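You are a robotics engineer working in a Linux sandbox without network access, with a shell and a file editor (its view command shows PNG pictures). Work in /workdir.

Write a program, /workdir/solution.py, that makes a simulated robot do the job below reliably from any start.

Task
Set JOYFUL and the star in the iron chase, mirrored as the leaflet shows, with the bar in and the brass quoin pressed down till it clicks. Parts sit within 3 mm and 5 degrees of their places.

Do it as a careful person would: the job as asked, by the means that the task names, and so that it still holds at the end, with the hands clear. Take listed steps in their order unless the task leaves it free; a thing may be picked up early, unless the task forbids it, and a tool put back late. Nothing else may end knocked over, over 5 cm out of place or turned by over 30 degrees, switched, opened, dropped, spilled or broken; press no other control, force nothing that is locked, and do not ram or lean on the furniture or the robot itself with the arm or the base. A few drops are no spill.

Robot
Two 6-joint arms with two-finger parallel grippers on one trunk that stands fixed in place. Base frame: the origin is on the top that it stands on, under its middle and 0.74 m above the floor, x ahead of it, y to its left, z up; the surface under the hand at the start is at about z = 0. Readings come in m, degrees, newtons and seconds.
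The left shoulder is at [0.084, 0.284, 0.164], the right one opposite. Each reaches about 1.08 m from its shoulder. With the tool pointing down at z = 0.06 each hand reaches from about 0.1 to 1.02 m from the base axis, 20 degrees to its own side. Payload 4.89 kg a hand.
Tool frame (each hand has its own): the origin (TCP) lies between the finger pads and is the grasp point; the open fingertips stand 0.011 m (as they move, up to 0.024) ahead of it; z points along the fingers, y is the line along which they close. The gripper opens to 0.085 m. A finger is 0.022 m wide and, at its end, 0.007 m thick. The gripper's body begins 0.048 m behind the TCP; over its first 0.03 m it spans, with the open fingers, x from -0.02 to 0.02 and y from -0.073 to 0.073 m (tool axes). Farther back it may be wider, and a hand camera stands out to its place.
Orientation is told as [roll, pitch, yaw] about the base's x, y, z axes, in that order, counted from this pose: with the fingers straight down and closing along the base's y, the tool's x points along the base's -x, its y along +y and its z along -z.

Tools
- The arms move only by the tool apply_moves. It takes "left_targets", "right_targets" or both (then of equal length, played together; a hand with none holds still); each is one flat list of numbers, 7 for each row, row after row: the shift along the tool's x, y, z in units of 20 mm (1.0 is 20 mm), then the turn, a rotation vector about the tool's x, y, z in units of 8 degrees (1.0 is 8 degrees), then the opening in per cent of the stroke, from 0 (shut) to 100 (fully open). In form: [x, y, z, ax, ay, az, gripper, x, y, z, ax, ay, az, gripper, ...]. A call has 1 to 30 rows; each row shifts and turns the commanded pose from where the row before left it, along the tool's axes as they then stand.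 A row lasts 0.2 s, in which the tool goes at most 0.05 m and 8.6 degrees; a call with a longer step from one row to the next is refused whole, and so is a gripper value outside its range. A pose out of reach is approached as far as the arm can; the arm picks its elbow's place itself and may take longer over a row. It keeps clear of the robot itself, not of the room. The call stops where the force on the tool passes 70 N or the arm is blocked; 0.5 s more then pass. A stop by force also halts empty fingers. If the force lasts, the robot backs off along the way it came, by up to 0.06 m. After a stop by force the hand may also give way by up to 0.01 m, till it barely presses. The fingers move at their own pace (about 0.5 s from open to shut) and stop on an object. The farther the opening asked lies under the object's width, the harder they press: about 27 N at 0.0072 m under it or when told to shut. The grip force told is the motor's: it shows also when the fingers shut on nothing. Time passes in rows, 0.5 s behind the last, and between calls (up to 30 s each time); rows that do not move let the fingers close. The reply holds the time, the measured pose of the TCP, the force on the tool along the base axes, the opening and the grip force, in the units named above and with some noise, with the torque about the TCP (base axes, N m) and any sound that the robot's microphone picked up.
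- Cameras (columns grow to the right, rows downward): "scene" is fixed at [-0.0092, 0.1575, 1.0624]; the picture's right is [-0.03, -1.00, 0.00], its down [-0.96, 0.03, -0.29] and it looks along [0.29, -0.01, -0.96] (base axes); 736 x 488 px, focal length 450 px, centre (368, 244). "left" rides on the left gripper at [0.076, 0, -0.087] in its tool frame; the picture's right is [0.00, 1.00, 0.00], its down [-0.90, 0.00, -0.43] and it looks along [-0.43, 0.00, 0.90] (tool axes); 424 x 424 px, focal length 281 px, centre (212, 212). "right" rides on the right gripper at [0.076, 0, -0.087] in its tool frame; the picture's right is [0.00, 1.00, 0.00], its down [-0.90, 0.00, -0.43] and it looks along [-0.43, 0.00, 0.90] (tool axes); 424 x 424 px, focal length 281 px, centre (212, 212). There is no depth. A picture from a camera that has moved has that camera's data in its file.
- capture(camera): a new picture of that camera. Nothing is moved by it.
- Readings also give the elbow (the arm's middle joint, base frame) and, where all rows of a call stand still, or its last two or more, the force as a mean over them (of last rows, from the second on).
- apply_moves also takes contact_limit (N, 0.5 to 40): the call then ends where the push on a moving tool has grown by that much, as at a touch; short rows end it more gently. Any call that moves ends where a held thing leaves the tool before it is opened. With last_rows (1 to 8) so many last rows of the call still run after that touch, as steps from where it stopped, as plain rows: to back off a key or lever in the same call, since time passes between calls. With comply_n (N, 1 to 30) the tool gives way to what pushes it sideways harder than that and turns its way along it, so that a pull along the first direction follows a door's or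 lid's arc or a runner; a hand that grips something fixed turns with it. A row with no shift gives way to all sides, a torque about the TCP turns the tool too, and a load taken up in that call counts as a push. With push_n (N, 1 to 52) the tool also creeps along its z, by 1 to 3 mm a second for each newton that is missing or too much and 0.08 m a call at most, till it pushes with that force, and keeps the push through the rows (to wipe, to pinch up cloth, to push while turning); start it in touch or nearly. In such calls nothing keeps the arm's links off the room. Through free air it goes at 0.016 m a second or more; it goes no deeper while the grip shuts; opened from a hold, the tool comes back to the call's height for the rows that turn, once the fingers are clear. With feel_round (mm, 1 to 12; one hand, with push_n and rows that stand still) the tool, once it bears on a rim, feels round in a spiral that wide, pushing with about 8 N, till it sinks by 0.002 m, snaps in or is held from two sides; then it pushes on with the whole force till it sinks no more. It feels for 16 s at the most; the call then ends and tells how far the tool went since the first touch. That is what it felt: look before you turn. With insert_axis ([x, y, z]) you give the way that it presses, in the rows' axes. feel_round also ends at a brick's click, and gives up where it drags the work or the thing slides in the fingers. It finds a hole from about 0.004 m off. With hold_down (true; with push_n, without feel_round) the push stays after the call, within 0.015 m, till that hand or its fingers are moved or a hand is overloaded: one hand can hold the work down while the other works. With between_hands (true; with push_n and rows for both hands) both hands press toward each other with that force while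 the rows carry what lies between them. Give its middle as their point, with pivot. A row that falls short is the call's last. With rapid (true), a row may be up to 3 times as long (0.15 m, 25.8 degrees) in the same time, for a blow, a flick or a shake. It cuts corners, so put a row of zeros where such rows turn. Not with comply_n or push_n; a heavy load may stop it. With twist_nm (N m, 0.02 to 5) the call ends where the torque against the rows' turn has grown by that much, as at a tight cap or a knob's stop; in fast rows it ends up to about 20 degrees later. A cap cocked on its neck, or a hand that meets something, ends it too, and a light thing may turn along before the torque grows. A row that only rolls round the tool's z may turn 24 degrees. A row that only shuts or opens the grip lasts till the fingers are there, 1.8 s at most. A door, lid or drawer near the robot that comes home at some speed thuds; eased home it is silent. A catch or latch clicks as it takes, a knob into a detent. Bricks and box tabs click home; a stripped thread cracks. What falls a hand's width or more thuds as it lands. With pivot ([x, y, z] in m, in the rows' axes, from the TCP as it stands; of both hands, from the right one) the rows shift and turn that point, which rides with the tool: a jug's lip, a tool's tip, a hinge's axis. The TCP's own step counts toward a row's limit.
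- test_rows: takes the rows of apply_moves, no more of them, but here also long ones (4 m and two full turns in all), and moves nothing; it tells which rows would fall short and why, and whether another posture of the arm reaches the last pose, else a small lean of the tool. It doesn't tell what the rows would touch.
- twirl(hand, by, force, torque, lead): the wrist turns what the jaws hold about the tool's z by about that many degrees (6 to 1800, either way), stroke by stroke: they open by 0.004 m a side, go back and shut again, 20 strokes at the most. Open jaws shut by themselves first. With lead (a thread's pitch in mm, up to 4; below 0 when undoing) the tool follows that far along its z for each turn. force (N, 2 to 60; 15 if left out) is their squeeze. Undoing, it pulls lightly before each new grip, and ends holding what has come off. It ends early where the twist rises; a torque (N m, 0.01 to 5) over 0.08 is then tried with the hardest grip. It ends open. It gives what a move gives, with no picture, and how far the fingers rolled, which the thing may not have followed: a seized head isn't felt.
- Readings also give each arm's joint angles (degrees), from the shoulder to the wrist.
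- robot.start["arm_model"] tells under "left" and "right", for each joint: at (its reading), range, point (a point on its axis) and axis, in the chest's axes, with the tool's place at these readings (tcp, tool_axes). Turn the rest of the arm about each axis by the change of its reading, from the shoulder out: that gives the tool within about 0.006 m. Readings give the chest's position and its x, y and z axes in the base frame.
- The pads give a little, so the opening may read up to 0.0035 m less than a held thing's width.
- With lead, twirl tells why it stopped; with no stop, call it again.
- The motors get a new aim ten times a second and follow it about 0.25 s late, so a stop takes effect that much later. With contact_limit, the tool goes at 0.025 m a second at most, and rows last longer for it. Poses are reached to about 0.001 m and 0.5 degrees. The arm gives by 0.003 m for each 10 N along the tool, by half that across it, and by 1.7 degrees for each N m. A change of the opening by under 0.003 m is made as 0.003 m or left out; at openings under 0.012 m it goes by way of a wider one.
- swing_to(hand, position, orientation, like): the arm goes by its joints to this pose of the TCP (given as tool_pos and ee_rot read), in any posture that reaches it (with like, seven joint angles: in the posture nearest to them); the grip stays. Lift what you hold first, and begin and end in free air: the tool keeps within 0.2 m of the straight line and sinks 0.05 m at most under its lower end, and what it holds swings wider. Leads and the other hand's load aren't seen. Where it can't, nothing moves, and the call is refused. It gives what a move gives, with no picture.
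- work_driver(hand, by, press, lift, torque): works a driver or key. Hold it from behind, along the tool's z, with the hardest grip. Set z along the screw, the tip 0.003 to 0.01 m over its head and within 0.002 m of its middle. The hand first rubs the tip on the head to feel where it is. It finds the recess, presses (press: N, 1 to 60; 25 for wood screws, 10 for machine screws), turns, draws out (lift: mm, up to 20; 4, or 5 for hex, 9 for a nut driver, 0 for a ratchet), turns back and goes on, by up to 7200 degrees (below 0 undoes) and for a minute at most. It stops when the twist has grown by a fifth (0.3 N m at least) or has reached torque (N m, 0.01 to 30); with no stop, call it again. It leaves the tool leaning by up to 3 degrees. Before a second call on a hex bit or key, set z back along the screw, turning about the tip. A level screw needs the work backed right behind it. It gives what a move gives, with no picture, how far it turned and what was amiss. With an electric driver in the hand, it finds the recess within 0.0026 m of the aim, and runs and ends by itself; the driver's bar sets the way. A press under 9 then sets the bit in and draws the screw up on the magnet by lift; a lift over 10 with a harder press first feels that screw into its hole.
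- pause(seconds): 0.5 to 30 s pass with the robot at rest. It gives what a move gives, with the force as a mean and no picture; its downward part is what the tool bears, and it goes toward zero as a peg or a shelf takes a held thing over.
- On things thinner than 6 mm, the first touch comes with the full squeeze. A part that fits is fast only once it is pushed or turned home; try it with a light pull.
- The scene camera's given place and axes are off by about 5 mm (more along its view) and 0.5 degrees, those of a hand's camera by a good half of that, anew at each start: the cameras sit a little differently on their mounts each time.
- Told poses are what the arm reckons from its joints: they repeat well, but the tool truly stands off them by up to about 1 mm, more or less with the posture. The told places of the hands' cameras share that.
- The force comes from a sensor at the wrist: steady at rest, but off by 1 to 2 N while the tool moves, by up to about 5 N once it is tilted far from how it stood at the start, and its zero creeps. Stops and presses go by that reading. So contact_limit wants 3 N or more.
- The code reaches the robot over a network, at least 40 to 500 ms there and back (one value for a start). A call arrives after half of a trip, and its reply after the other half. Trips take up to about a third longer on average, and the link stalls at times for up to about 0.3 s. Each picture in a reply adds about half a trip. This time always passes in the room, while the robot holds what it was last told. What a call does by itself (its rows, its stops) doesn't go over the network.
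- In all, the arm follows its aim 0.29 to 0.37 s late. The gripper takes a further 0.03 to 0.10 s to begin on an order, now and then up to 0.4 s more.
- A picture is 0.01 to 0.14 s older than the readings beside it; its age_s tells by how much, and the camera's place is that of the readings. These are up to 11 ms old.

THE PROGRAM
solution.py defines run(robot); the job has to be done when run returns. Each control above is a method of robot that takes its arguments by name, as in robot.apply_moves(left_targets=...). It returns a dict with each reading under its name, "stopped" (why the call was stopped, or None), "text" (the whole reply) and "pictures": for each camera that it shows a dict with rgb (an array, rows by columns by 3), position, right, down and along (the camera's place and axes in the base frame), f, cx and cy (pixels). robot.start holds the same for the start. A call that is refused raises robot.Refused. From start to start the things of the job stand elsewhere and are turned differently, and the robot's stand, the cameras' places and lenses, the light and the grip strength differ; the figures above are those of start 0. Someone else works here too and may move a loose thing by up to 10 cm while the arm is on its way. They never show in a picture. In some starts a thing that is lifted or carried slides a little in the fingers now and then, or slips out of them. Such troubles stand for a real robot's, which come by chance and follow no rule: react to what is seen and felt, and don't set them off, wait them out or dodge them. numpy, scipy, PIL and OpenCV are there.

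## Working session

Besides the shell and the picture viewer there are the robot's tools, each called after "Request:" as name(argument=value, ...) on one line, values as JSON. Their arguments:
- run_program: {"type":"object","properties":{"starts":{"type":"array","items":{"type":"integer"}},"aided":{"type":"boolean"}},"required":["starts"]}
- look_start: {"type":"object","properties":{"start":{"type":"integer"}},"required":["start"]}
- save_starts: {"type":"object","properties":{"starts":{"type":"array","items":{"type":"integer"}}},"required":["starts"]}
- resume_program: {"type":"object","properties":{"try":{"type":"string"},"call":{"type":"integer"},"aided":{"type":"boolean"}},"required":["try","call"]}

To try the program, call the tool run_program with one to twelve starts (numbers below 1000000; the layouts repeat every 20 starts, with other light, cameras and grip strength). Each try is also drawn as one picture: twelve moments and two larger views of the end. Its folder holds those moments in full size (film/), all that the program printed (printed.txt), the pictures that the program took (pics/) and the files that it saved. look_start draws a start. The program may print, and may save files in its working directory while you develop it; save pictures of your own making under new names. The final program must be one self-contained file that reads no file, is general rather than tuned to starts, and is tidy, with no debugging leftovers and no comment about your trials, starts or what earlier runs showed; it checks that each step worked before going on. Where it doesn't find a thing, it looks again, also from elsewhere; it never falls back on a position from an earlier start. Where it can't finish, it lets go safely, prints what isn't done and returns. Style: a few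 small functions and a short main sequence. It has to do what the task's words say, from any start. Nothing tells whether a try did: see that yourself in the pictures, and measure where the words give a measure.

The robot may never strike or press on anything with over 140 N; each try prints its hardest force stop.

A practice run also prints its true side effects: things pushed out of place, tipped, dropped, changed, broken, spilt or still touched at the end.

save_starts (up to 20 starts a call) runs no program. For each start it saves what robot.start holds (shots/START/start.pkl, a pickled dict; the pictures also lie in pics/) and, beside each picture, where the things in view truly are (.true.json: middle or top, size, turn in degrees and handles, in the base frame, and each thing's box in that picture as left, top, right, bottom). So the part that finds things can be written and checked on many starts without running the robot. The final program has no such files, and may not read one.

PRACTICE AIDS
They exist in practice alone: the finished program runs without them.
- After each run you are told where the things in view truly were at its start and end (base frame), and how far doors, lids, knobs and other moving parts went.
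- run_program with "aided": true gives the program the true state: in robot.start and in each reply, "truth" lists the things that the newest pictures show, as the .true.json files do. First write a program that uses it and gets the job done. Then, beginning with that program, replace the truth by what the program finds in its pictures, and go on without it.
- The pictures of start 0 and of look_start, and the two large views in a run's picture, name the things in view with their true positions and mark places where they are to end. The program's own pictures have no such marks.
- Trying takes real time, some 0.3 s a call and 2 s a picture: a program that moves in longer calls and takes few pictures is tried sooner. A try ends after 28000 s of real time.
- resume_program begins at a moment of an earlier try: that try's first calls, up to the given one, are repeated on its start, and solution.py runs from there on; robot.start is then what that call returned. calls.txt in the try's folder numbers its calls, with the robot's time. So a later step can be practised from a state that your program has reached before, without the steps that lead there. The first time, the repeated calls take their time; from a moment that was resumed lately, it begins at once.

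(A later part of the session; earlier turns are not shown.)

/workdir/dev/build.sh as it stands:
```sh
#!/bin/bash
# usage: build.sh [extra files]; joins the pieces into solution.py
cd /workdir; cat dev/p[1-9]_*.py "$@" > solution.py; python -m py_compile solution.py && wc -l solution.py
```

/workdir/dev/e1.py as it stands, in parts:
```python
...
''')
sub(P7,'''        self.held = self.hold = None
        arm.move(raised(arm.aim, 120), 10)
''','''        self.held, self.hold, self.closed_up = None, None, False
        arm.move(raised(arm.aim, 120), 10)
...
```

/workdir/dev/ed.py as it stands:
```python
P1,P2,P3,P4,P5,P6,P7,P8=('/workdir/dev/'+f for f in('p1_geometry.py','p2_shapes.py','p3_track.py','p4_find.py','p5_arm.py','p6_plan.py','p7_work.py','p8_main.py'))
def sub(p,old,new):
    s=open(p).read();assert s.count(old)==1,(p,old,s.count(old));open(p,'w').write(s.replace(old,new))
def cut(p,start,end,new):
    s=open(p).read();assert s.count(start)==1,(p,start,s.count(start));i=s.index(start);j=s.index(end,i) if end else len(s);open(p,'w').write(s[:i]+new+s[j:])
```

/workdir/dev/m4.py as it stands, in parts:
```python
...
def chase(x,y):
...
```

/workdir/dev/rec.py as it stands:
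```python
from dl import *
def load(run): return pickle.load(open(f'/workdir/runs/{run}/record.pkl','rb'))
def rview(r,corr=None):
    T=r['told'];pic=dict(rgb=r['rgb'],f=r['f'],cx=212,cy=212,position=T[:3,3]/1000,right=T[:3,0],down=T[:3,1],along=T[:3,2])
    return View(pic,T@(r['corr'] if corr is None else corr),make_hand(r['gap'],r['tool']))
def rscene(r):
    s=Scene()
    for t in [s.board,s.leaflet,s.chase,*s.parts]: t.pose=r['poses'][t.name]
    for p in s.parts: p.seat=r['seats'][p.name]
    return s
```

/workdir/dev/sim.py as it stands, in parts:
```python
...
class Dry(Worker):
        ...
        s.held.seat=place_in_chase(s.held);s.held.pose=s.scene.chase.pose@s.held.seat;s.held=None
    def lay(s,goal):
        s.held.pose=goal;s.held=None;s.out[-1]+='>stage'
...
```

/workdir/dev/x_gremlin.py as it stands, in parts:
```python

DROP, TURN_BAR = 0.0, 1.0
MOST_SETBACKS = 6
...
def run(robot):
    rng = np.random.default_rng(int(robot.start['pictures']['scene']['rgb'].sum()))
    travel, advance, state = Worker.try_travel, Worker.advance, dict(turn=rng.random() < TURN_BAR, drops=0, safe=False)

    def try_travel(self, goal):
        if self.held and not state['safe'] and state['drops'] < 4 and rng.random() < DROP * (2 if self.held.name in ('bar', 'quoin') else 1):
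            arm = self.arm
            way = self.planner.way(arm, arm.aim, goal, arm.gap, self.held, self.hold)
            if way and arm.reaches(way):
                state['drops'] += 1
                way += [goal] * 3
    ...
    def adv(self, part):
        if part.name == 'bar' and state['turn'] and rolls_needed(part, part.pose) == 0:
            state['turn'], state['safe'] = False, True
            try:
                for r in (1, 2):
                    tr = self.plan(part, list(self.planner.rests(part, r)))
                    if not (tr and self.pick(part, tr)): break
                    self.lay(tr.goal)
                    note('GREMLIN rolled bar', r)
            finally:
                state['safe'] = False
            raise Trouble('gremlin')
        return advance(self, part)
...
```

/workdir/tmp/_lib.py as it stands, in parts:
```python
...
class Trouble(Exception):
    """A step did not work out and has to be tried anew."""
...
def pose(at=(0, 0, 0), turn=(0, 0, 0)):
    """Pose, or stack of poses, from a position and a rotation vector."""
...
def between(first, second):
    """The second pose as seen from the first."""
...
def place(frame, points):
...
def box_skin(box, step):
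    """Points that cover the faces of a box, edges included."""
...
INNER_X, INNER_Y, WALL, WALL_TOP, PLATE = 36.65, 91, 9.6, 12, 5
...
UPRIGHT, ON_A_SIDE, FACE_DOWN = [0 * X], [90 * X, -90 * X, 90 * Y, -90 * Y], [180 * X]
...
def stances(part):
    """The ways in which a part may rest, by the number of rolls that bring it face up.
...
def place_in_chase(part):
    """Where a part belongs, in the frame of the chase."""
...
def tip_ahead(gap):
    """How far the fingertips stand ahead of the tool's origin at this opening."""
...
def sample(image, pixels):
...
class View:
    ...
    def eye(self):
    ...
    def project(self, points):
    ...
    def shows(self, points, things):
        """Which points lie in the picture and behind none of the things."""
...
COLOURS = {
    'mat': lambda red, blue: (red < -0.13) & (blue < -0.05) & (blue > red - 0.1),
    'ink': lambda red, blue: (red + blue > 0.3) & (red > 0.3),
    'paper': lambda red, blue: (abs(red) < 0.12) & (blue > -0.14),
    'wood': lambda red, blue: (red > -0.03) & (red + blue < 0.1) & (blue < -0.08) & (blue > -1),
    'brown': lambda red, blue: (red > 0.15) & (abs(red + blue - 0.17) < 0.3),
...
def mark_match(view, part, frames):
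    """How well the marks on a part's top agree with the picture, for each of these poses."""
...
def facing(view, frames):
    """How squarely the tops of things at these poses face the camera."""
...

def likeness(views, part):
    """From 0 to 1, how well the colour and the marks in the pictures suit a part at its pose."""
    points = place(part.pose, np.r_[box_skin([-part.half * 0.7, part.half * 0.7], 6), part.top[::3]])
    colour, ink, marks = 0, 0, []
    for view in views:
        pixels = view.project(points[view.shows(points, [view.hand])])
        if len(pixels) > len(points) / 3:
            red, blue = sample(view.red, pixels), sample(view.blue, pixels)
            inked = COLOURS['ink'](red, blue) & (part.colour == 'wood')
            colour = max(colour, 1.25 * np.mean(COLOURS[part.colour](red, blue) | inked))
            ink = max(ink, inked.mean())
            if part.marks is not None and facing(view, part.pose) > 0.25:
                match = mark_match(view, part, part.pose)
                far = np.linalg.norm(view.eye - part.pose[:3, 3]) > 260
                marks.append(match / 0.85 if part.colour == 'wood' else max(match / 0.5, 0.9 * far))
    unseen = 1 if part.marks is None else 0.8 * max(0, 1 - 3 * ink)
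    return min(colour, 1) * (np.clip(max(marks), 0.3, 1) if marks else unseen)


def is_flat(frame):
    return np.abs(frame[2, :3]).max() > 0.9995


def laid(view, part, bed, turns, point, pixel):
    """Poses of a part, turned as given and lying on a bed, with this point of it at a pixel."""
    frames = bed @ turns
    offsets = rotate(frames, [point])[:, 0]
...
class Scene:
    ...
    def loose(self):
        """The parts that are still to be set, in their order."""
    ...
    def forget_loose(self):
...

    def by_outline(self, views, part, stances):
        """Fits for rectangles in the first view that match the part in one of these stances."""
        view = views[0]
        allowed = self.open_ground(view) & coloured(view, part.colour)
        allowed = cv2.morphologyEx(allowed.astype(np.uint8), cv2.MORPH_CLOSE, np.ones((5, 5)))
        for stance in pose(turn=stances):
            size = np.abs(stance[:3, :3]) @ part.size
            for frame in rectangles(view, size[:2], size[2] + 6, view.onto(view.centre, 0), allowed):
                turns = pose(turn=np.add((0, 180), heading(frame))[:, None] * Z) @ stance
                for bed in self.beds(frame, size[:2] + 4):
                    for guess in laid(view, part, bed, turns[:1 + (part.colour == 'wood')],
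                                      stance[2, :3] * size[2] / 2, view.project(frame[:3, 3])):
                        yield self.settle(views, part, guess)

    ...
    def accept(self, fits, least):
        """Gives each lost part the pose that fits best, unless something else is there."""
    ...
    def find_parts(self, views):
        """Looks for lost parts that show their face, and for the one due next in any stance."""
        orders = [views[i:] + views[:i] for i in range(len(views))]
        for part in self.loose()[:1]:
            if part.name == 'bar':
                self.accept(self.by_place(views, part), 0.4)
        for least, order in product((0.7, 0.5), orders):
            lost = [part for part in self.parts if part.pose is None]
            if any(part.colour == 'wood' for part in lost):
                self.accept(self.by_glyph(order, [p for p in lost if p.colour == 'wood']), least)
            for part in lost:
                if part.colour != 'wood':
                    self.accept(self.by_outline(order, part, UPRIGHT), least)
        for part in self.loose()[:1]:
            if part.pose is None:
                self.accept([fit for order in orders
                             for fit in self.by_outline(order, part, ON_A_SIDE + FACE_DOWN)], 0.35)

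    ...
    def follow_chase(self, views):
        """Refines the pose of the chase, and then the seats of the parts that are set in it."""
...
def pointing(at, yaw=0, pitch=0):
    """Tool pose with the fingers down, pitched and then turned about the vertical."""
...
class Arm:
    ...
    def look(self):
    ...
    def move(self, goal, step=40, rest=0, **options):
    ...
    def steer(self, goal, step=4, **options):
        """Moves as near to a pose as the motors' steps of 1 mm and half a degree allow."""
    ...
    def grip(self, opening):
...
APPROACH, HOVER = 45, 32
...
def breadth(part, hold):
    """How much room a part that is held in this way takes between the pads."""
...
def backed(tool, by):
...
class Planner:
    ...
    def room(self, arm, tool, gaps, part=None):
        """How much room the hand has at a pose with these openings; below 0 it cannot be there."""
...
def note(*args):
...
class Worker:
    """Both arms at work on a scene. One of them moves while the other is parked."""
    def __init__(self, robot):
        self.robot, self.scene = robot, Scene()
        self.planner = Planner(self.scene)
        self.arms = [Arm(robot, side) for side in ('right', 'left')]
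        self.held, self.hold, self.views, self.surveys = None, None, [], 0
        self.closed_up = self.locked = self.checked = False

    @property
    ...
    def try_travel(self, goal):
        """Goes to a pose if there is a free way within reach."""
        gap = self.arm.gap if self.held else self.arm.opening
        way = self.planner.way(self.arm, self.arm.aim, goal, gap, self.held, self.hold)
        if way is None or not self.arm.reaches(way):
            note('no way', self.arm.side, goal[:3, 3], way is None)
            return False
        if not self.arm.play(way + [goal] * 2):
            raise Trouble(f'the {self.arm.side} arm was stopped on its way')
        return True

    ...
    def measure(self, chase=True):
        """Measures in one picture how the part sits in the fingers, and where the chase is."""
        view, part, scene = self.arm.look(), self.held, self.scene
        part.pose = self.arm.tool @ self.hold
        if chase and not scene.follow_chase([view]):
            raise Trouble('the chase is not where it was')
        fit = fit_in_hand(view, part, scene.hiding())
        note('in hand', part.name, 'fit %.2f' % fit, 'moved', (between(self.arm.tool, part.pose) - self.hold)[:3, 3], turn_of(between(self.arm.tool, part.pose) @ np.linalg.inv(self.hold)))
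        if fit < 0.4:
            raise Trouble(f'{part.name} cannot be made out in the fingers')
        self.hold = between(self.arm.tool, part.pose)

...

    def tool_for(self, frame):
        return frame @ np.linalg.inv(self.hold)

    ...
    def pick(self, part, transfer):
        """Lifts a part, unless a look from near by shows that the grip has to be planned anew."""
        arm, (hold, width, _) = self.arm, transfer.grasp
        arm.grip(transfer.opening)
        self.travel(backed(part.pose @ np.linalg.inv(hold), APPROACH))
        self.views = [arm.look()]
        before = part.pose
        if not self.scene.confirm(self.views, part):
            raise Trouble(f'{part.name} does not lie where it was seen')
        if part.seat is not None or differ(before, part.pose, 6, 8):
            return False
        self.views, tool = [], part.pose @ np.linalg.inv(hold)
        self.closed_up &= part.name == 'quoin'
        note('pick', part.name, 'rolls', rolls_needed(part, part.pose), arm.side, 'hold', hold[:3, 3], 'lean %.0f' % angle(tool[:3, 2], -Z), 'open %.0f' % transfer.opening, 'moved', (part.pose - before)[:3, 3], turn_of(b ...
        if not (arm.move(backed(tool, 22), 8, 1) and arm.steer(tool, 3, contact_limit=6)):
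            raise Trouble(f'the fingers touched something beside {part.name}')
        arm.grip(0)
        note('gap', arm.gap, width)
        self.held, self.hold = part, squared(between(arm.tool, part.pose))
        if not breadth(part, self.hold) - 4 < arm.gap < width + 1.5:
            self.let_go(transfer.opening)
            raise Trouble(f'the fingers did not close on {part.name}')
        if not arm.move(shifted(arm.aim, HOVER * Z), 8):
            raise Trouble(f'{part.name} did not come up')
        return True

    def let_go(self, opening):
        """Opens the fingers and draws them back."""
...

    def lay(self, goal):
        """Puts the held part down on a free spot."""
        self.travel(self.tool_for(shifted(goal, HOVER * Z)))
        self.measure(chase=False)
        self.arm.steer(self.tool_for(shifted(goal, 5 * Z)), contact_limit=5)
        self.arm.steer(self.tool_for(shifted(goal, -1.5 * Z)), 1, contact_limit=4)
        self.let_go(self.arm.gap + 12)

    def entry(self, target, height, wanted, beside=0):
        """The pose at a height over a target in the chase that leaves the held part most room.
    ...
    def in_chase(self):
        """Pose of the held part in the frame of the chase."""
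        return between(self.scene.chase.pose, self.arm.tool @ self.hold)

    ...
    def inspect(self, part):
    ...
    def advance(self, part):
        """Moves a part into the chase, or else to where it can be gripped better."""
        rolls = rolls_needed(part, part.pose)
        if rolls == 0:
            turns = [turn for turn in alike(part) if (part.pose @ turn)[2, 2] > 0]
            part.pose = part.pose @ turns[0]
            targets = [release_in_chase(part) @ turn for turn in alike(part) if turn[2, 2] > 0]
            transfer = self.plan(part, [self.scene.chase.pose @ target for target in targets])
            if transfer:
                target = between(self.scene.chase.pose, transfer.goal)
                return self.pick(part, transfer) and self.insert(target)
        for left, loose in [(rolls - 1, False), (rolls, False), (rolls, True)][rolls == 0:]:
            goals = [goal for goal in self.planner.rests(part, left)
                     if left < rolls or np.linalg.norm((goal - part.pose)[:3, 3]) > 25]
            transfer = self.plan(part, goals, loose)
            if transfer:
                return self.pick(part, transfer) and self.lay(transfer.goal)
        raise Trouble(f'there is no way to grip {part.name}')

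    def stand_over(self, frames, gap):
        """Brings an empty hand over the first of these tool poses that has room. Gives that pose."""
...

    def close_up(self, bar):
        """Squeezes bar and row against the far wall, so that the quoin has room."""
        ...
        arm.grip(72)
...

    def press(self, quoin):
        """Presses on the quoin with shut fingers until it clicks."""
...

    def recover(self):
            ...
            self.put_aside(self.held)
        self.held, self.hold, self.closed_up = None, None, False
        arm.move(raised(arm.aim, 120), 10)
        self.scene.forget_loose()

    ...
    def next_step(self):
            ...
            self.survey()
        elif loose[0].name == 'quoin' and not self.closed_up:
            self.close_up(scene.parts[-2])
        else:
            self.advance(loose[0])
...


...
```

```bash
cd /workdir/dev; export OMP_NUM_THREADS=1; cat > e4.py <<'E'
from ed import *
cut(P4,'def likeness(views, part):','def is_flat','''def likeness(views, part):
    """From 0 to 1, how well the colour and the marks in the pictures suit a part at its pose.

    The marks are judged from near by where that is possible.
    """
    points = place(part.pose, np.r_[box_skin([-part.half * 0.7, part.half * 0.7], 6), part.top[::3]])
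    colour, ink, near_marks, far_marks = 0, 0, [], []
    for view in views:
        pixels = view.project(points[view.shows(points, [view.hand])])
        if len(pixels) > len(points) / 3:
            red, blue = sample(view.red, pixels), sample(view.blue, pixels)
            inked = COLOURS['ink'](red, blue) & (part.colour == 'wood')
            colour = max(colour, 1.25 * np.mean(COLOURS[part.colour](red, blue) | inked))
            ink = max(ink, inked.mean())
            if part.marks is not None and facing(view, part.pose) > 0.25:
                match = mark_match(view, part, part.pose) / (0.85 if part.colour == 'wood' else 0.5)
                if np.linalg.norm(view.eye - part.pose[:3, 3]) < 260:
                    near_marks.append(match)
                else:
                    far_marks.append(max(match, 0.9 * (part.colour == 'brass')))
    marks = near_marks or far_marks
    unseen = 1 if part.marks is None else 0.8 * max(0, 1 - 3 * ink)
    return min(colour, 1) * (np.clip(max(marks), 0.3, 1) if marks else unseen)


''')
sub(P4,'''                    self.accept(self.by_outline(order, part, UPRIGHT), least)
''','''                    turns = UPRIGHT + [90 * Y] * (part.name == 'bar')
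                    self.accept(self.by_outline(order, part, turns), least)
''')
sub(P4,'''    def by_outline(self, views, part, stances):
        """Fits for rectangles in the first view that match the part in one of these stances."""''','''    def by_outline(self, views, part, rolls):
        """Fits for rectangles in the first view that match the part, rolled in one of these ways."""''')
sub(P4,'for stance in pose(turn=stances):','for stance in pose(turn=rolls):')
sub(P7,'''        self.closed_up = self.locked = self.checked = False
''','''        self.closed_up, self.locked, self.checked = set(), False, False
''')
sub(P7,'''        part.pose = self.arm.tool @ self.hold
        if chase and''','''        part.pose = self.held_pose()
        if chase and''')
sub(P7,'''    def tool_for(self, frame):
''','''    def held_pose(self):
        """Where the held part is, provided that it is still between the fingers."""
        if self.arm.gap < breadth(self.held, self.hold) - 6:
            raise Trouble(f'{self.held.name} has slipped out of the fingers')
        return self.arm.tool @ self.hold

    def tool_for(self, frame):
''')
sub(P7,"return between(self.scene.chase.pose, self.arm.tool @ self.hold)","return between(self.scene.chase.pose, self.held_pose())")
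sub(P7,'''            raise Trouble(f'the {self.arm.side} arm was stopped on its way')''','''            raise Trouble(f'the {self.arm.side} arm was stopped: {self.arm.reply["stopped"]}')''')
sub(P7,"        self.closed_up &= part.name == 'quoin'\n","        self.closed_up.discard(part.name)\n")
sub(P7,'''    def lay(self, goal):
        """Puts the held part down on a free spot."""''','''    def lay(self, part, goal):
        """Puts the held part down on a free spot."""''')
sub(P7,'''        self.let_go(self.arm.gap + 12)
''','''        self.let_go(self.arm.gap + 12)
        part.pose = goal
''')
sub(P7,"self.lay(transfer.goal)","self.lay(part, transfer.goal)")
cut(P7,'    def close_up(self, bar):','    def press(self','''    def in_the_way(self, part):
        """The set parts that have to be pushed up to the far wall before this one has room."""
        *blocks, bar, quoin = self.scene.parts
        ahead = [bar] if part is quoin else [
            block for block in blocks if part is bar and (block.seat - place_in_chase(block))[0, 3] < -0.9]
        return [other for other in ahead if other.name not in self.closed_up]

    def close_up(self, part):
        """Squeezes a block, or bar and row, against the far wall."""
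        self.closed_up.add(part.name)
        x, y, _ = place_in_chase(part)[:3, 3]
        near, far = x - part.half[0], INNER_X + WALL
        gap = far - near + 22
        frame = self.stand_over([pointing(((near + far) / 2, y + aside, 9.5 + tip_ahead(gap)), yaw)
                                 for aside in (0, 8, -8, 50, -50, 65, -65) for yaw in (90, -90)
                                 if abs(aside) < part.half[1]], gap)
        arm, scene = self.arm, self.scene
        if not scene.follow_chase([arm.look()]):
            raise Trouble('the chase is not where it was')
        arm.steer(backed(scene.chase.pose @ frame, 18))
        if not arm.steer(scene.chase.pose @ frame, 2, contact_limit=6):
            raise Trouble(f'the fingers do not get down beside {part.name}')
        for closer in (10, 17, 26):
            arm.grip(gap - closer)
        note('squeeze', part.name, arm.gap, arm.force, arm.reply[arm.side + '_grip_force'])
        squeezed = arm.gap
        arm.grip(gap - 10)
        arm.move(backed(arm.aim, APPROACH), 6, 2)
        if squeezed > far - near + 2.5:
            raise Trouble(f'{part.name} does not close up')
        part.seat = None
        self.inspect(part)

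''')
sub(P7,'''        self.held, self.hold, self.closed_up = None, None, False
''','''        self.held = self.hold = None
        self.closed_up.discard('bar')
''')
sub(P7,'''        elif loose[0].name == 'quoin' and not self.closed_up:
            self.close_up(scene.parts[-2])
''','''        elif self.in_the_way(loose[0]):
            self.close_up(self.in_the_way(loose[0])[0])
''')
sub('/workdir/dev/sim.py','def lay(s,goal)','def lay(s,part,goal)')
G='/workdir/dev/x_gremlin.py'
sub(G,'self.lay(tr.goal)','self.lay(part, tr.goal)')
sub(G,"DROP, TURN_BAR = 0.0, 1.0","DROP, TURN_BAR = 0.2, 0.5")
sub(G,"state = Worker.try_travel, Worker.advance, dict(turn=rng.random() < TURN_BAR,","state = Worker.try_travel, Worker.advance, dict(turn='bar' if rng.random() < TURN_BAR else 'quoin',")
sub(G,"if part.name == 'bar' and state['turn'] and","if part.name == state['turn'] and")
sub(G,"for r in (1, 2):","for r in (1, 2)[:1 + (part.name == 'bar')]:")
sub(G,"note('GREMLIN rolled bar', r)","note('GREMLIN rolled', part.name, r)")
E
python e4.py; python t10.py 020_start31 020_start43 020_start30 021_start32 2>&1 | cut -c1-200; python - <<'E'
from rec import *
R=load('022_start25')
for i in (71,75,79):
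    s=rscene(R[i+2]);s.forget_loose();V=[rview(r) for r in R[i:i+3]];V.sort(key=lambda v:abs(v.eye[1]-s.board.pose[1,3]))
    L.note=print;s.find_parts(V)
E
```

```text
020_start31 9 J:0.87/73/0 O:0.92/105/0 Y:0.88/170/0 F:LOST U:0.84/68/0 L:0.86/-93/0 star:0.87/25/0 bar:0.54/178/2 quoin:0.64/0/0 t 12
020_start31 24 F:0.61/-87/90 U:0.83/68/0 L:0.93/-93/0 star:0.92/25/0 bar:0.80/178/1 quoin:0.77/0/0 t 17
020_start31 28 F:0.53/92/90 U:0.86/69/0 L:0.96/-93/0 star:0.84/25/0 bar:0.87/-2/0 quoin:0.94/-0/0 t 17
020_start31 34 F:0.63/-180/90 U:0.85/68/0 L:0.86/-93/0 star:0.88/25/0 bar:0.53/179/0 quoin:0.68/-0/0 t 23
020_start31 56 bar:0.81/177/0 quoin:0.89/0/0 t 4
020_start43 9 J:0.91/-164/0 O:0.89/-73/0 Y:0.91/120/0 F:0.88/-32/0 U:0.87/137/0 L:0.82/-38/0 star:0.93/-90/0 bar:0.85/7/20 quoin:0.63/-0/0 t 6
020_start43 37 star:0.95/-87/0 bar:0.90/7/20 quoin:0.91/0/0 t 4
020_start30 9 J:0.71/-83/90 O:0.89/-84/0 Y:0.82/23/0 F:0.89/-80/0 U:0.74/-88/0 L:0.86/-29/0 star:0.85/-46/0 bar:0.95/-180/0 quoin:0.57/-2/0 t 13
020_start30 13 J:0.66/-83/90 O:0.88/96/0 Y:0.76/23/0 F:0.84/-80/0 U:0.85/-89/0 L:0.86/-29/0 star:0.81/-46/0 bar:0.93/180/0 quoin:0.72/-2/0 t 11
020_start30 19 J:0.60/-0/90 O:0.86/-84/0 Y:0.89/23/0 F:0.95/-80/0 U:0.79/-88/0 L:0.88/-29/0 star:0.91/-46/0 bar:0.79/0/0 quoin:0.75/-2/0 t 12
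020_start30 49 star:0.89/-45/0 bar:0.95/-0/0 quoin:0.59/-2/0 t 5
020_start30 62 quoin:0.74/-2/0 t 2
021_start32 9 J:0.93/12/0 O:0.83/145/0 Y:0.90/170/0 F:0.90/76/0 U:0.78/20/0 L:0.89/-106/0 star:0.89/-102/0 bar:0.81/16/0 quoin:0.94/82/0 t 4
021_start32 17 O:0.86/170/0 Y:0.91/170/0 F:0.81/76/1 U:0.79/21/0 L:0.94/-105/0 star:0.92/-102/0 bar:0.82/16/0 quoin:0.92/82/0 t 3
021_start32 33 U:0.91/13/0 L:0.83/-105/0 star:0.94/-102/0 bar:0.94/16/0 quoin:0.79/82/0 t 3
found bar 0.74 [348. 116.  15.] 104/90 False
found quoin 0.92 [351. -25.  19.] -0/0 False
found bar 0.84 [375. 115.  16.] 48/90 False
found quoin 0.92 [351. -25.  19.] -0/0 False
found bar 0.84 [376. 113.  15.] 95/90 False
found quoin 0.77 [352. -25.  19.] -0/0 False
```

```bash
cd /workdir/dev; bash build.sh dev/x_run.py dev/x_gremlin.py
```

```text
1675 solution.py
```

Request:
run_program(starts=[25,40,41,42,44,46])

```text
start 25: the program ran to its end; ended at 717 s after 397 calls; force stops 0; side effects: none; picture: runs/023_start25/film.png
truly, at the start (base frame, m): letter j block middle [0.397, 0.162, 0.02], turned -135.0 degrees; letter o block middle [0.221, -0.246, 0.02], turned 83.0 degrees; letter y block middle [0.256, 0.149, 0.02], turned 147.0 degrees; letter f block middle [0.302, -0.241, 0.02], turned 126.0 degrees; letter u block middle [0.365, 0.23, 0.02], turned -9.0 degrees; letter l block middle [0.346, -0.099, 0.02], turned -30.0 degrees; star block middle [0.345, 0.062, 0.02], turned 96.0 degrees; spacing bar middle [0.403, -0.025, 0.017], turned -90.0 degrees; brass quoin middle [0.351, -0.025, 0.019], turned -90.0 degrees; greeting in type leaflet middle [0.579, 0.043, 0.133], turned -90.0 degrees; envelope pack middle [0.62, 0.465, 0.01], turned -83.0 degrees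; letterpress board middle [0.315, -0.025, 0.004], turned -90.0 degrees; iron chase middle [0.265, -0.025, 0.017], turned -90.0 degrees; jute twine middle [0.63, -0.455, 0.037], turned 90.0 degrees
truly, at the end (base frame, m): letter j block middle [0.284, -0.106, 0.025], turned -90.0 degrees; letter o block middle [0.283, -0.082, 0.025], turned 90.0 degrees; letter y block middle [0.282, -0.054, 0.025], turned -90.0 degrees; letter f block middle [0.286, -0.063, 0.048], turned -111.0 degrees; letter u block middle [0.365, 0.23, 0.02], turned -9.0 degrees; letter l block middle [0.346, -0.099, 0.02], turned -30.0 degrees; star block middle [0.345, 0.062, 0.02], turned 96.0 degrees; spacing bar middle [0.403, -0.025, 0.017], turned -90.0 degrees; brass quoin middle [0.351, -0.025, 0.019], turned -90.0 degrees; greeting in type leaflet middle [0.579, 0.043, 0.133], turned -90.0 degrees
Setback: the right arm was stopped: stopped in row 8 (right hand): the held thing left the tool; the commanded pose is now the measured one.
Setback: gremlin.
Setback: gremlin.
Setback: gremlin.
Setback: Y does not lie where it was seen.
Setback: not all that is needed next is to be seen.
Setback: Y does not lie where it was seen.
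Setback: Y does not lie where it was seen.
Setback: not all that is needed next is to be seen.
Setback: Y does not lie where it was seen.
Not done: Y is not set, F is not set, U is not set, L is not set, star is not set, bar is not set, quoin is not set, the quoin is not pressed home

start 40: the program ran to its end; ended at 605 s after 347 calls; force stops 0; side effects: none; picture: runs/023_start40/film.png
truly, at the start (base frame, m): letter j block middle [0.296, 0.043, 0.02], turned 55.0 degrees; letter o block middle [0.399, -0.26, 0.016], turned -177.0 degrees; letter y block middle [0.138, 0.179, 0.018], turned -121.0 degrees; letter f block middle [0.249, -0.22, 0.02], turned -99.0 degrees; letter u block middle [0.265, 0.2, 0.02], turned -113.0 degrees; letter l block middle [0.364, 0.115, 0.02], turned -70.0 degrees; star block middle [0.28, 0.115, 0.02], turned -60.0 degrees; spacing bar middle [0.353, -0.025, 0.017], turned -90.0 degrees; brass quoin middle [0.319, -0.088, 0.019], turned 83.0 degrees; greeting in type leaflet middle [0.54, 0.027, 0.133], turned -94.0 degrees; envelope pack middle [0.57, 0.465, 0.01], turned -83.0 degrees; letterpress board middle [0.265, -0.025, 0.004], turned -90.0 degrees; iron chase middle [0.215, -0.025, 0.017], turned -90.0 degrees
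truly, at the end (base frame, m): letter j block middle [0.233, -0.107, 0.025], turned -90.0 degrees; letter o block middle [0.233, -0.082, 0.025], turned -90.0 degrees; letter y block middle [0.417, 0.003, 0.012], turned 18.0 degrees; letter f block middle [0.249, -0.22, 0.02], turned -99.0 degrees; letter u block middle [0.265, 0.2, 0.02], turned -113.0 degrees; letter l block middle [0.364, 0.115, 0.02], turned -70.0 degrees; star block middle [0.28, 0.115, 0.02], turned -60.0 degrees; spacing bar middle [0.353, -0.025, 0.017], turned -90.0 degrees; brass quoin middle [0.319, -0.088, 0.019], turned 83.0 degrees; jute twine middle [0.58, -0.455, 0.037], turned 90.0 degrees
Setback: O does not lie where it was seen.
Setback: gremlin.
Setback: gremlin.
Setback: the fingers did not close on Y.
Setback: Y does not lie where it was seen.
Setback: the fingers did not close on Y.
Setback: Y did not come up.
Setback: gremlin.
Setback: gremlin.
Not done: Y is not set, F is not set, U is not set, L is not set, star is not set, bar is not set, quoin is not set, the quoin is not pressed home

start 41: the program ran to its end; ended at 1315 s after 685 calls; force stops 0; side effects: none; picture: runs/023_start41/film.png
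truly, at the start (base frame, m): letter j block middle [0.366, 0.07, 0.02], turned 32.0 degrees; letter o block middle [0.227, -0.286, 0.02], turned -90.0 degrees; letter y block middle [0.139, 0.092, 0.018], turned -123.0 degrees; letter f block middle [0.322, -0.321, 0.02], turned 59.0 degrees; letter u block middle [0.135, 0.029, 0.017], turned 80.0 degrees; letter l block middle [0.362, -0.242, 0.02], turned 66.0 degrees; star block middle [0.308, 0.01, 0.02], turned 107.0 degrees; spacing bar middle [0.329, -0.125, 0.017], turned -61.0 degrees; brass quoin middle [0.358, 0.01, 0.019], turned 80.0 degrees; greeting in type leaflet middle [0.538, -0.1, 0.133], turned -95.0 degrees; envelope pack middle [0.57, 0.365, 0.01], turned -83.0 degrees; letterpress board middle [0.265, -0.125, 0.004], turned -90.0 degrees; jute twine middle [0.58, -0.555, 0.037], turned 90.0 degrees; iron chase middle [0.215, -0.125, 0.017], turned -90.0 degrees
truly, at the end (base frame, m): letter j block middle [0.233, -0.207, 0.025], turned -90.0 degrees; letter o block middle [0.233, -0.182, 0.025], turned -90.0 degrees; letter y block middle [0.233, -0.154, 0.025], turned -90.0 degrees; letter f block middle [0.233, -0.13, 0.025], turned -90.0 degrees; letter u block middle [0.233, -0.105, 0.025], turned -90.0 degrees; letter l block middle [0.233, -0.08, 0.025], turned -90.0 degrees; star block middle [0.233, -0.053, 0.025], turned -90.0 degrees; spacing bar middle [0.188, -0.149, 0.038], turned -132.0 degrees; brass quoin middle [0.358, 0.01, 0.019], turned 80.0 degrees; greeting in type leaflet middle [0.538, -0.1, 0.133], turned -95.0 degrees; envelope pack middle [0.57, 0.365, 0.01], turned -83.0 degrees
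Setback: gremlin.
Setback: gremlin.
Setback: the fingers did not close on L.
Setback: the fingers did not close on L.
Setback: the fingers did not close on L.
Setback: L does not lie where it was seen.
Setback: gremlin.
Setback: gremlin.
Setback: the fingers did not close on bar.
Setback: gremlin.
Setback: not all that is needed next is to be seen.
Setback: not all that is needed next is to be seen.
Setback: not all that is needed next is to be seen.
Not done: U is not set, bar is not set, quoin is not set, the quoin is not pressed home

start 42: the program ran to its end; ended at 1038 s after 584 calls; force stops 0; side effects: none; picture: runs/023_start42/film.png
truly, at the start (base frame, m): letter j block middle [0.431, -0.001, 0.02], turned 72.0 degrees; letter y block middle [0.222, 0.14, 0.02], turned -101.0 degrees; letter f block middle [0.325, -0.24, 0.02], turned -10.0 degrees; letter u block middle [0.403, 0.246, 0.017], turned 31.0 degrees; letter l block middle [0.382, -0.236, 0.02], turned 68.0 degrees; star block middle [0.42, -0.151, 0.02], turned -56.0 degrees; spacing bar middle [0.363, -0.014, 0.017], turned -104.0 degrees; brass quoin middle [0.313, -0.189, 0.019], turned 174.0 degrees; envelope pack middle [0.62, 0.465, 0.01], turned -83.0 degrees; greeting in type leaflet middle [0.606, 0.02, 0.133], turned -88.0 degrees; jute twine middle [0.63, -0.455, 0.037], turned 90.0 degrees; letterpress board middle [0.315, -0.025, 0.004], turned -90.0 degrees; iron chase middle [0.265, -0.025, 0.017], turned -90.0 degrees
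truly, at the end (base frame, m): letter j block middle [0.283, -0.107, 0.025], turned -90.0 degrees; letter o block middle [0.283, -0.082, 0.025], turned -90.0 degrees; letter y block middle [0.283, -0.054, 0.025], turned -90.0 degrees; letter f block middle [0.283, -0.03, 0.025], turned -90.0 degrees; letter u block middle [0.283, -0.005, 0.025], turned -90.0 degrees; letter l block middle [0.283, 0.02, 0.025], turned -90.0 degrees; star block middle [0.283, 0.047, 0.025], turned -90.0 degrees; spacing bar middle [0.258, -0.025, 0.022], turned -90.0 degrees; brass quoin middle [0.289, -0.013, 0.047], turned 92.0 degrees
Setback: gremlin.
Setback: gremlin.
Setback: gremlin.
Setback: gremlin.
Setback: gremlin.
Setback: not all that is needed next is to be seen.
Setback: not all that is needed next is to be seen.
Setback: not all that is needed next is to be seen.
Setback: not all that is needed next is to be seen.
Not done: F is not set, U is not set, quoin is not set, the quoin is not pressed home

start 44: the program ran to its end; ended at 806 s after 445 calls; force stops 0; side effects: none; picture: runs/023_start44/film.png
truly, at the start (base frame, m): letter j block middle [0.426, -0.014, 0.02], turned 169.0 degrees; letter o block middle [0.209, -0.01, 0.02], turned -29.0 degrees; letter y block middle [0.335, 0.078, 0.02], turned 175.0 degrees; letter f block middle [0.344, -0.229, 0.02], turned -74.0 degrees; letter u block middle [0.246, 0.067, 0.02], turned 2.0 degrees; letter l block middle [0.377, -0.3, 0.02], turned -10.0 degrees; star block middle [0.305, -0.005, 0.02], turned 67.0 degrees; spacing bar middle [0.403, -0.175, 0.017], turned -90.0 degrees; brass quoin middle [0.357, -0.104, 0.019], turned -62.0 degrees; greeting in type leaflet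 middle [0.583, -0.164, 0.133], turned -89.0 degrees; envelope pack middle [0.62, 0.315, 0.01], turned -83.0 degrees; jute twine middle [0.63, -0.605, 0.037], turned 90.0 degrees
truly, at the end (base frame, m): letter j block middle [0.283, -0.257, 0.025], turned -90.0 degrees; letter o block middle [0.283, -0.232, 0.025], turned -90.0 degrees; letter y block middle [0.283, -0.204, 0.025], turned -90.0 degrees; letter f block middle [0.283, -0.18, 0.025], turned -90.0 degrees; letter u block middle [0.283, -0.154, 0.025], turned -90.0 degrees; letter l block middle [0.283, -0.13, 0.025], turned -90.0 degrees; star block middle [0.283, -0.102, 0.025], turned -90.0 degrees; spacing bar middle [0.258, -0.175, 0.022], turned -90.0 degrees; brass quoin middle [0.239, -0.175, 0.024], turned -90.0 degrees; greeting in type leaflet middle [0.583, -0.164, 0.133], turned -89.0 degrees; envelope pack middle [0.62, 0.315, 0.01], turned -83.0 degrees
Setback: bar does not lie where it was seen.
Setback: bar does not lie where it was seen.
Done: all is set and the quoin is home.

start 46: the program ran to its end; ended at 458 s after 234 calls; force stops 0; side effects: none; picture: runs/023_start46/film.png
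truly, at the start (base frame, m): letter j block middle [0.254, 0.077, 0.02], turned 162.0 degrees; letter o block middle [0.116, -0.261, 0.02], turned -14.0 degrees; letter y block middle [0.232, 0.163, 0.02], turned -35.0 degrees; letter f block middle [0.344, -0.29, 0.017], turned 86.0 degrees; letter u block middle [0.14, 0.171, 0.02], turned -132.0 degrees; letter l block middle [0.254, -0.233, 0.02], turned -155.0 degrees; star block middle [0.25, 0.01, 0.02], turned -93.0 degrees; spacing bar middle [0.303, -0.075, 0.017], turned -90.0 degrees; brass quoin middle [0.251, -0.075, 0.019], turned -90.0 degrees; greeting in type leaflet middle [0.483, 0.053, 0.133], turned -94.0 degrees; envelope pack middle [0.52, 0.415, 0.01], turned -83.0 degrees
truly, at the end (base frame, m): letter j block middle [0.315, 0.109, 0.017], turned 2.0 degrees; letter o block middle [0.116, -0.261, 0.02], turned -14.0 degrees; letter y block middle [0.232, 0.163, 0.02], turned -35.0 degrees; letter f block middle [0.344, -0.29, 0.017], turned 86.0 degrees; letter u block middle [0.14, 0.171, 0.02], turned -132.0 degrees; letter l block middle [0.254, -0.233, 0.02], turned -155.0 degrees; star block middle [0.25, 0.01, 0.02], turned -93.0 degrees; spacing bar middle [0.303, -0.075, 0.017], turned -90.0 degrees; brass quoin middle [0.251, -0.075, 0.019], turned -90.0 degrees; greeting in type leaflet middle [0.483, 0.053, 0.133], turned -94.0 degrees
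Setback: gremlin.
Setback: gremlin.
Setback: gremlin.
Setback: J does not lie where it was seen.
Setback: gremlin.
Setback: J does not lie where it was seen.
Setback: the fingers did not close on J.
Not done: J is not set, O is not set, Y is not set, F is not set, U is not set, L is not set, star is not set, bar is not set, quoin is not set, the quoin is not pressed home
```

```bash
cd /workdir; ls; ls dev; wc -l dev/p*.py; cat dev/lg.sh; cat dev/build.sh
```

```text
__pycache__
dev
pics
runs
shots
solution.py
start0
tmp
bak
build.sh
cal.py
cq.py
dl.py
e1.py
e2.py
e3.py
e4.py
ed.py
g1.py
g2.py
ih.py
lg.sh
lib0.py
m1.py
m2.py
m3.py
m4.py
m5.py
meas.py
mont.py
p1_geometry.py
p2_shapes.py
p3_track.py
p4_find.py
p5_arm.py
p6_plan.py
p7_work.py
p8_main.py
rec.py
sh.py
sim.py
t1.py
t10.py
t11.py
t2.py
t3.py
t4.py
t5.py
t6.py
t7.py
t8.py
t9.py
u1.py
u2.py
u3.py
u4.py
u5.py
u6.py
u7.py
v1.py
x_collect.py
x_exp.py
x_exp_quoin.py
x_gremlin.py
x_run.py
   93 dev/p1_geometry.py
  204 dev/p2_shapes.py
  210 dev/p3_track.py
  385 dev/p4_find.py
  125 dev/p5_arm.py
  145 dev/p6_plan.py
  413 dev/p7_work.py
   30 dev/p8_main.py
 1605 total
#!/bin/bash
# lg.sh pattern [grep regex]
for d in /workdir/runs/$1; do echo "== $(basename $d)"; grep -E "${2:-.}" $d/log.txt | sed 's/stopped in row [0-9]* ([a-z ]*): /STOP /; s/the force on the tool changed.*//; s/  */ /g; s/\[ /[/g; s/ \]/]/g' | cut -c1-${W:-190}; done
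#!/bin/bash
# usage: build.sh [extra files]; joins the pieces into solution.py
cd /workdir; cat dev/p[1-9]_*.py "$@" > solution.py; python -m py_compile solution.py && wc -l solution.py
```

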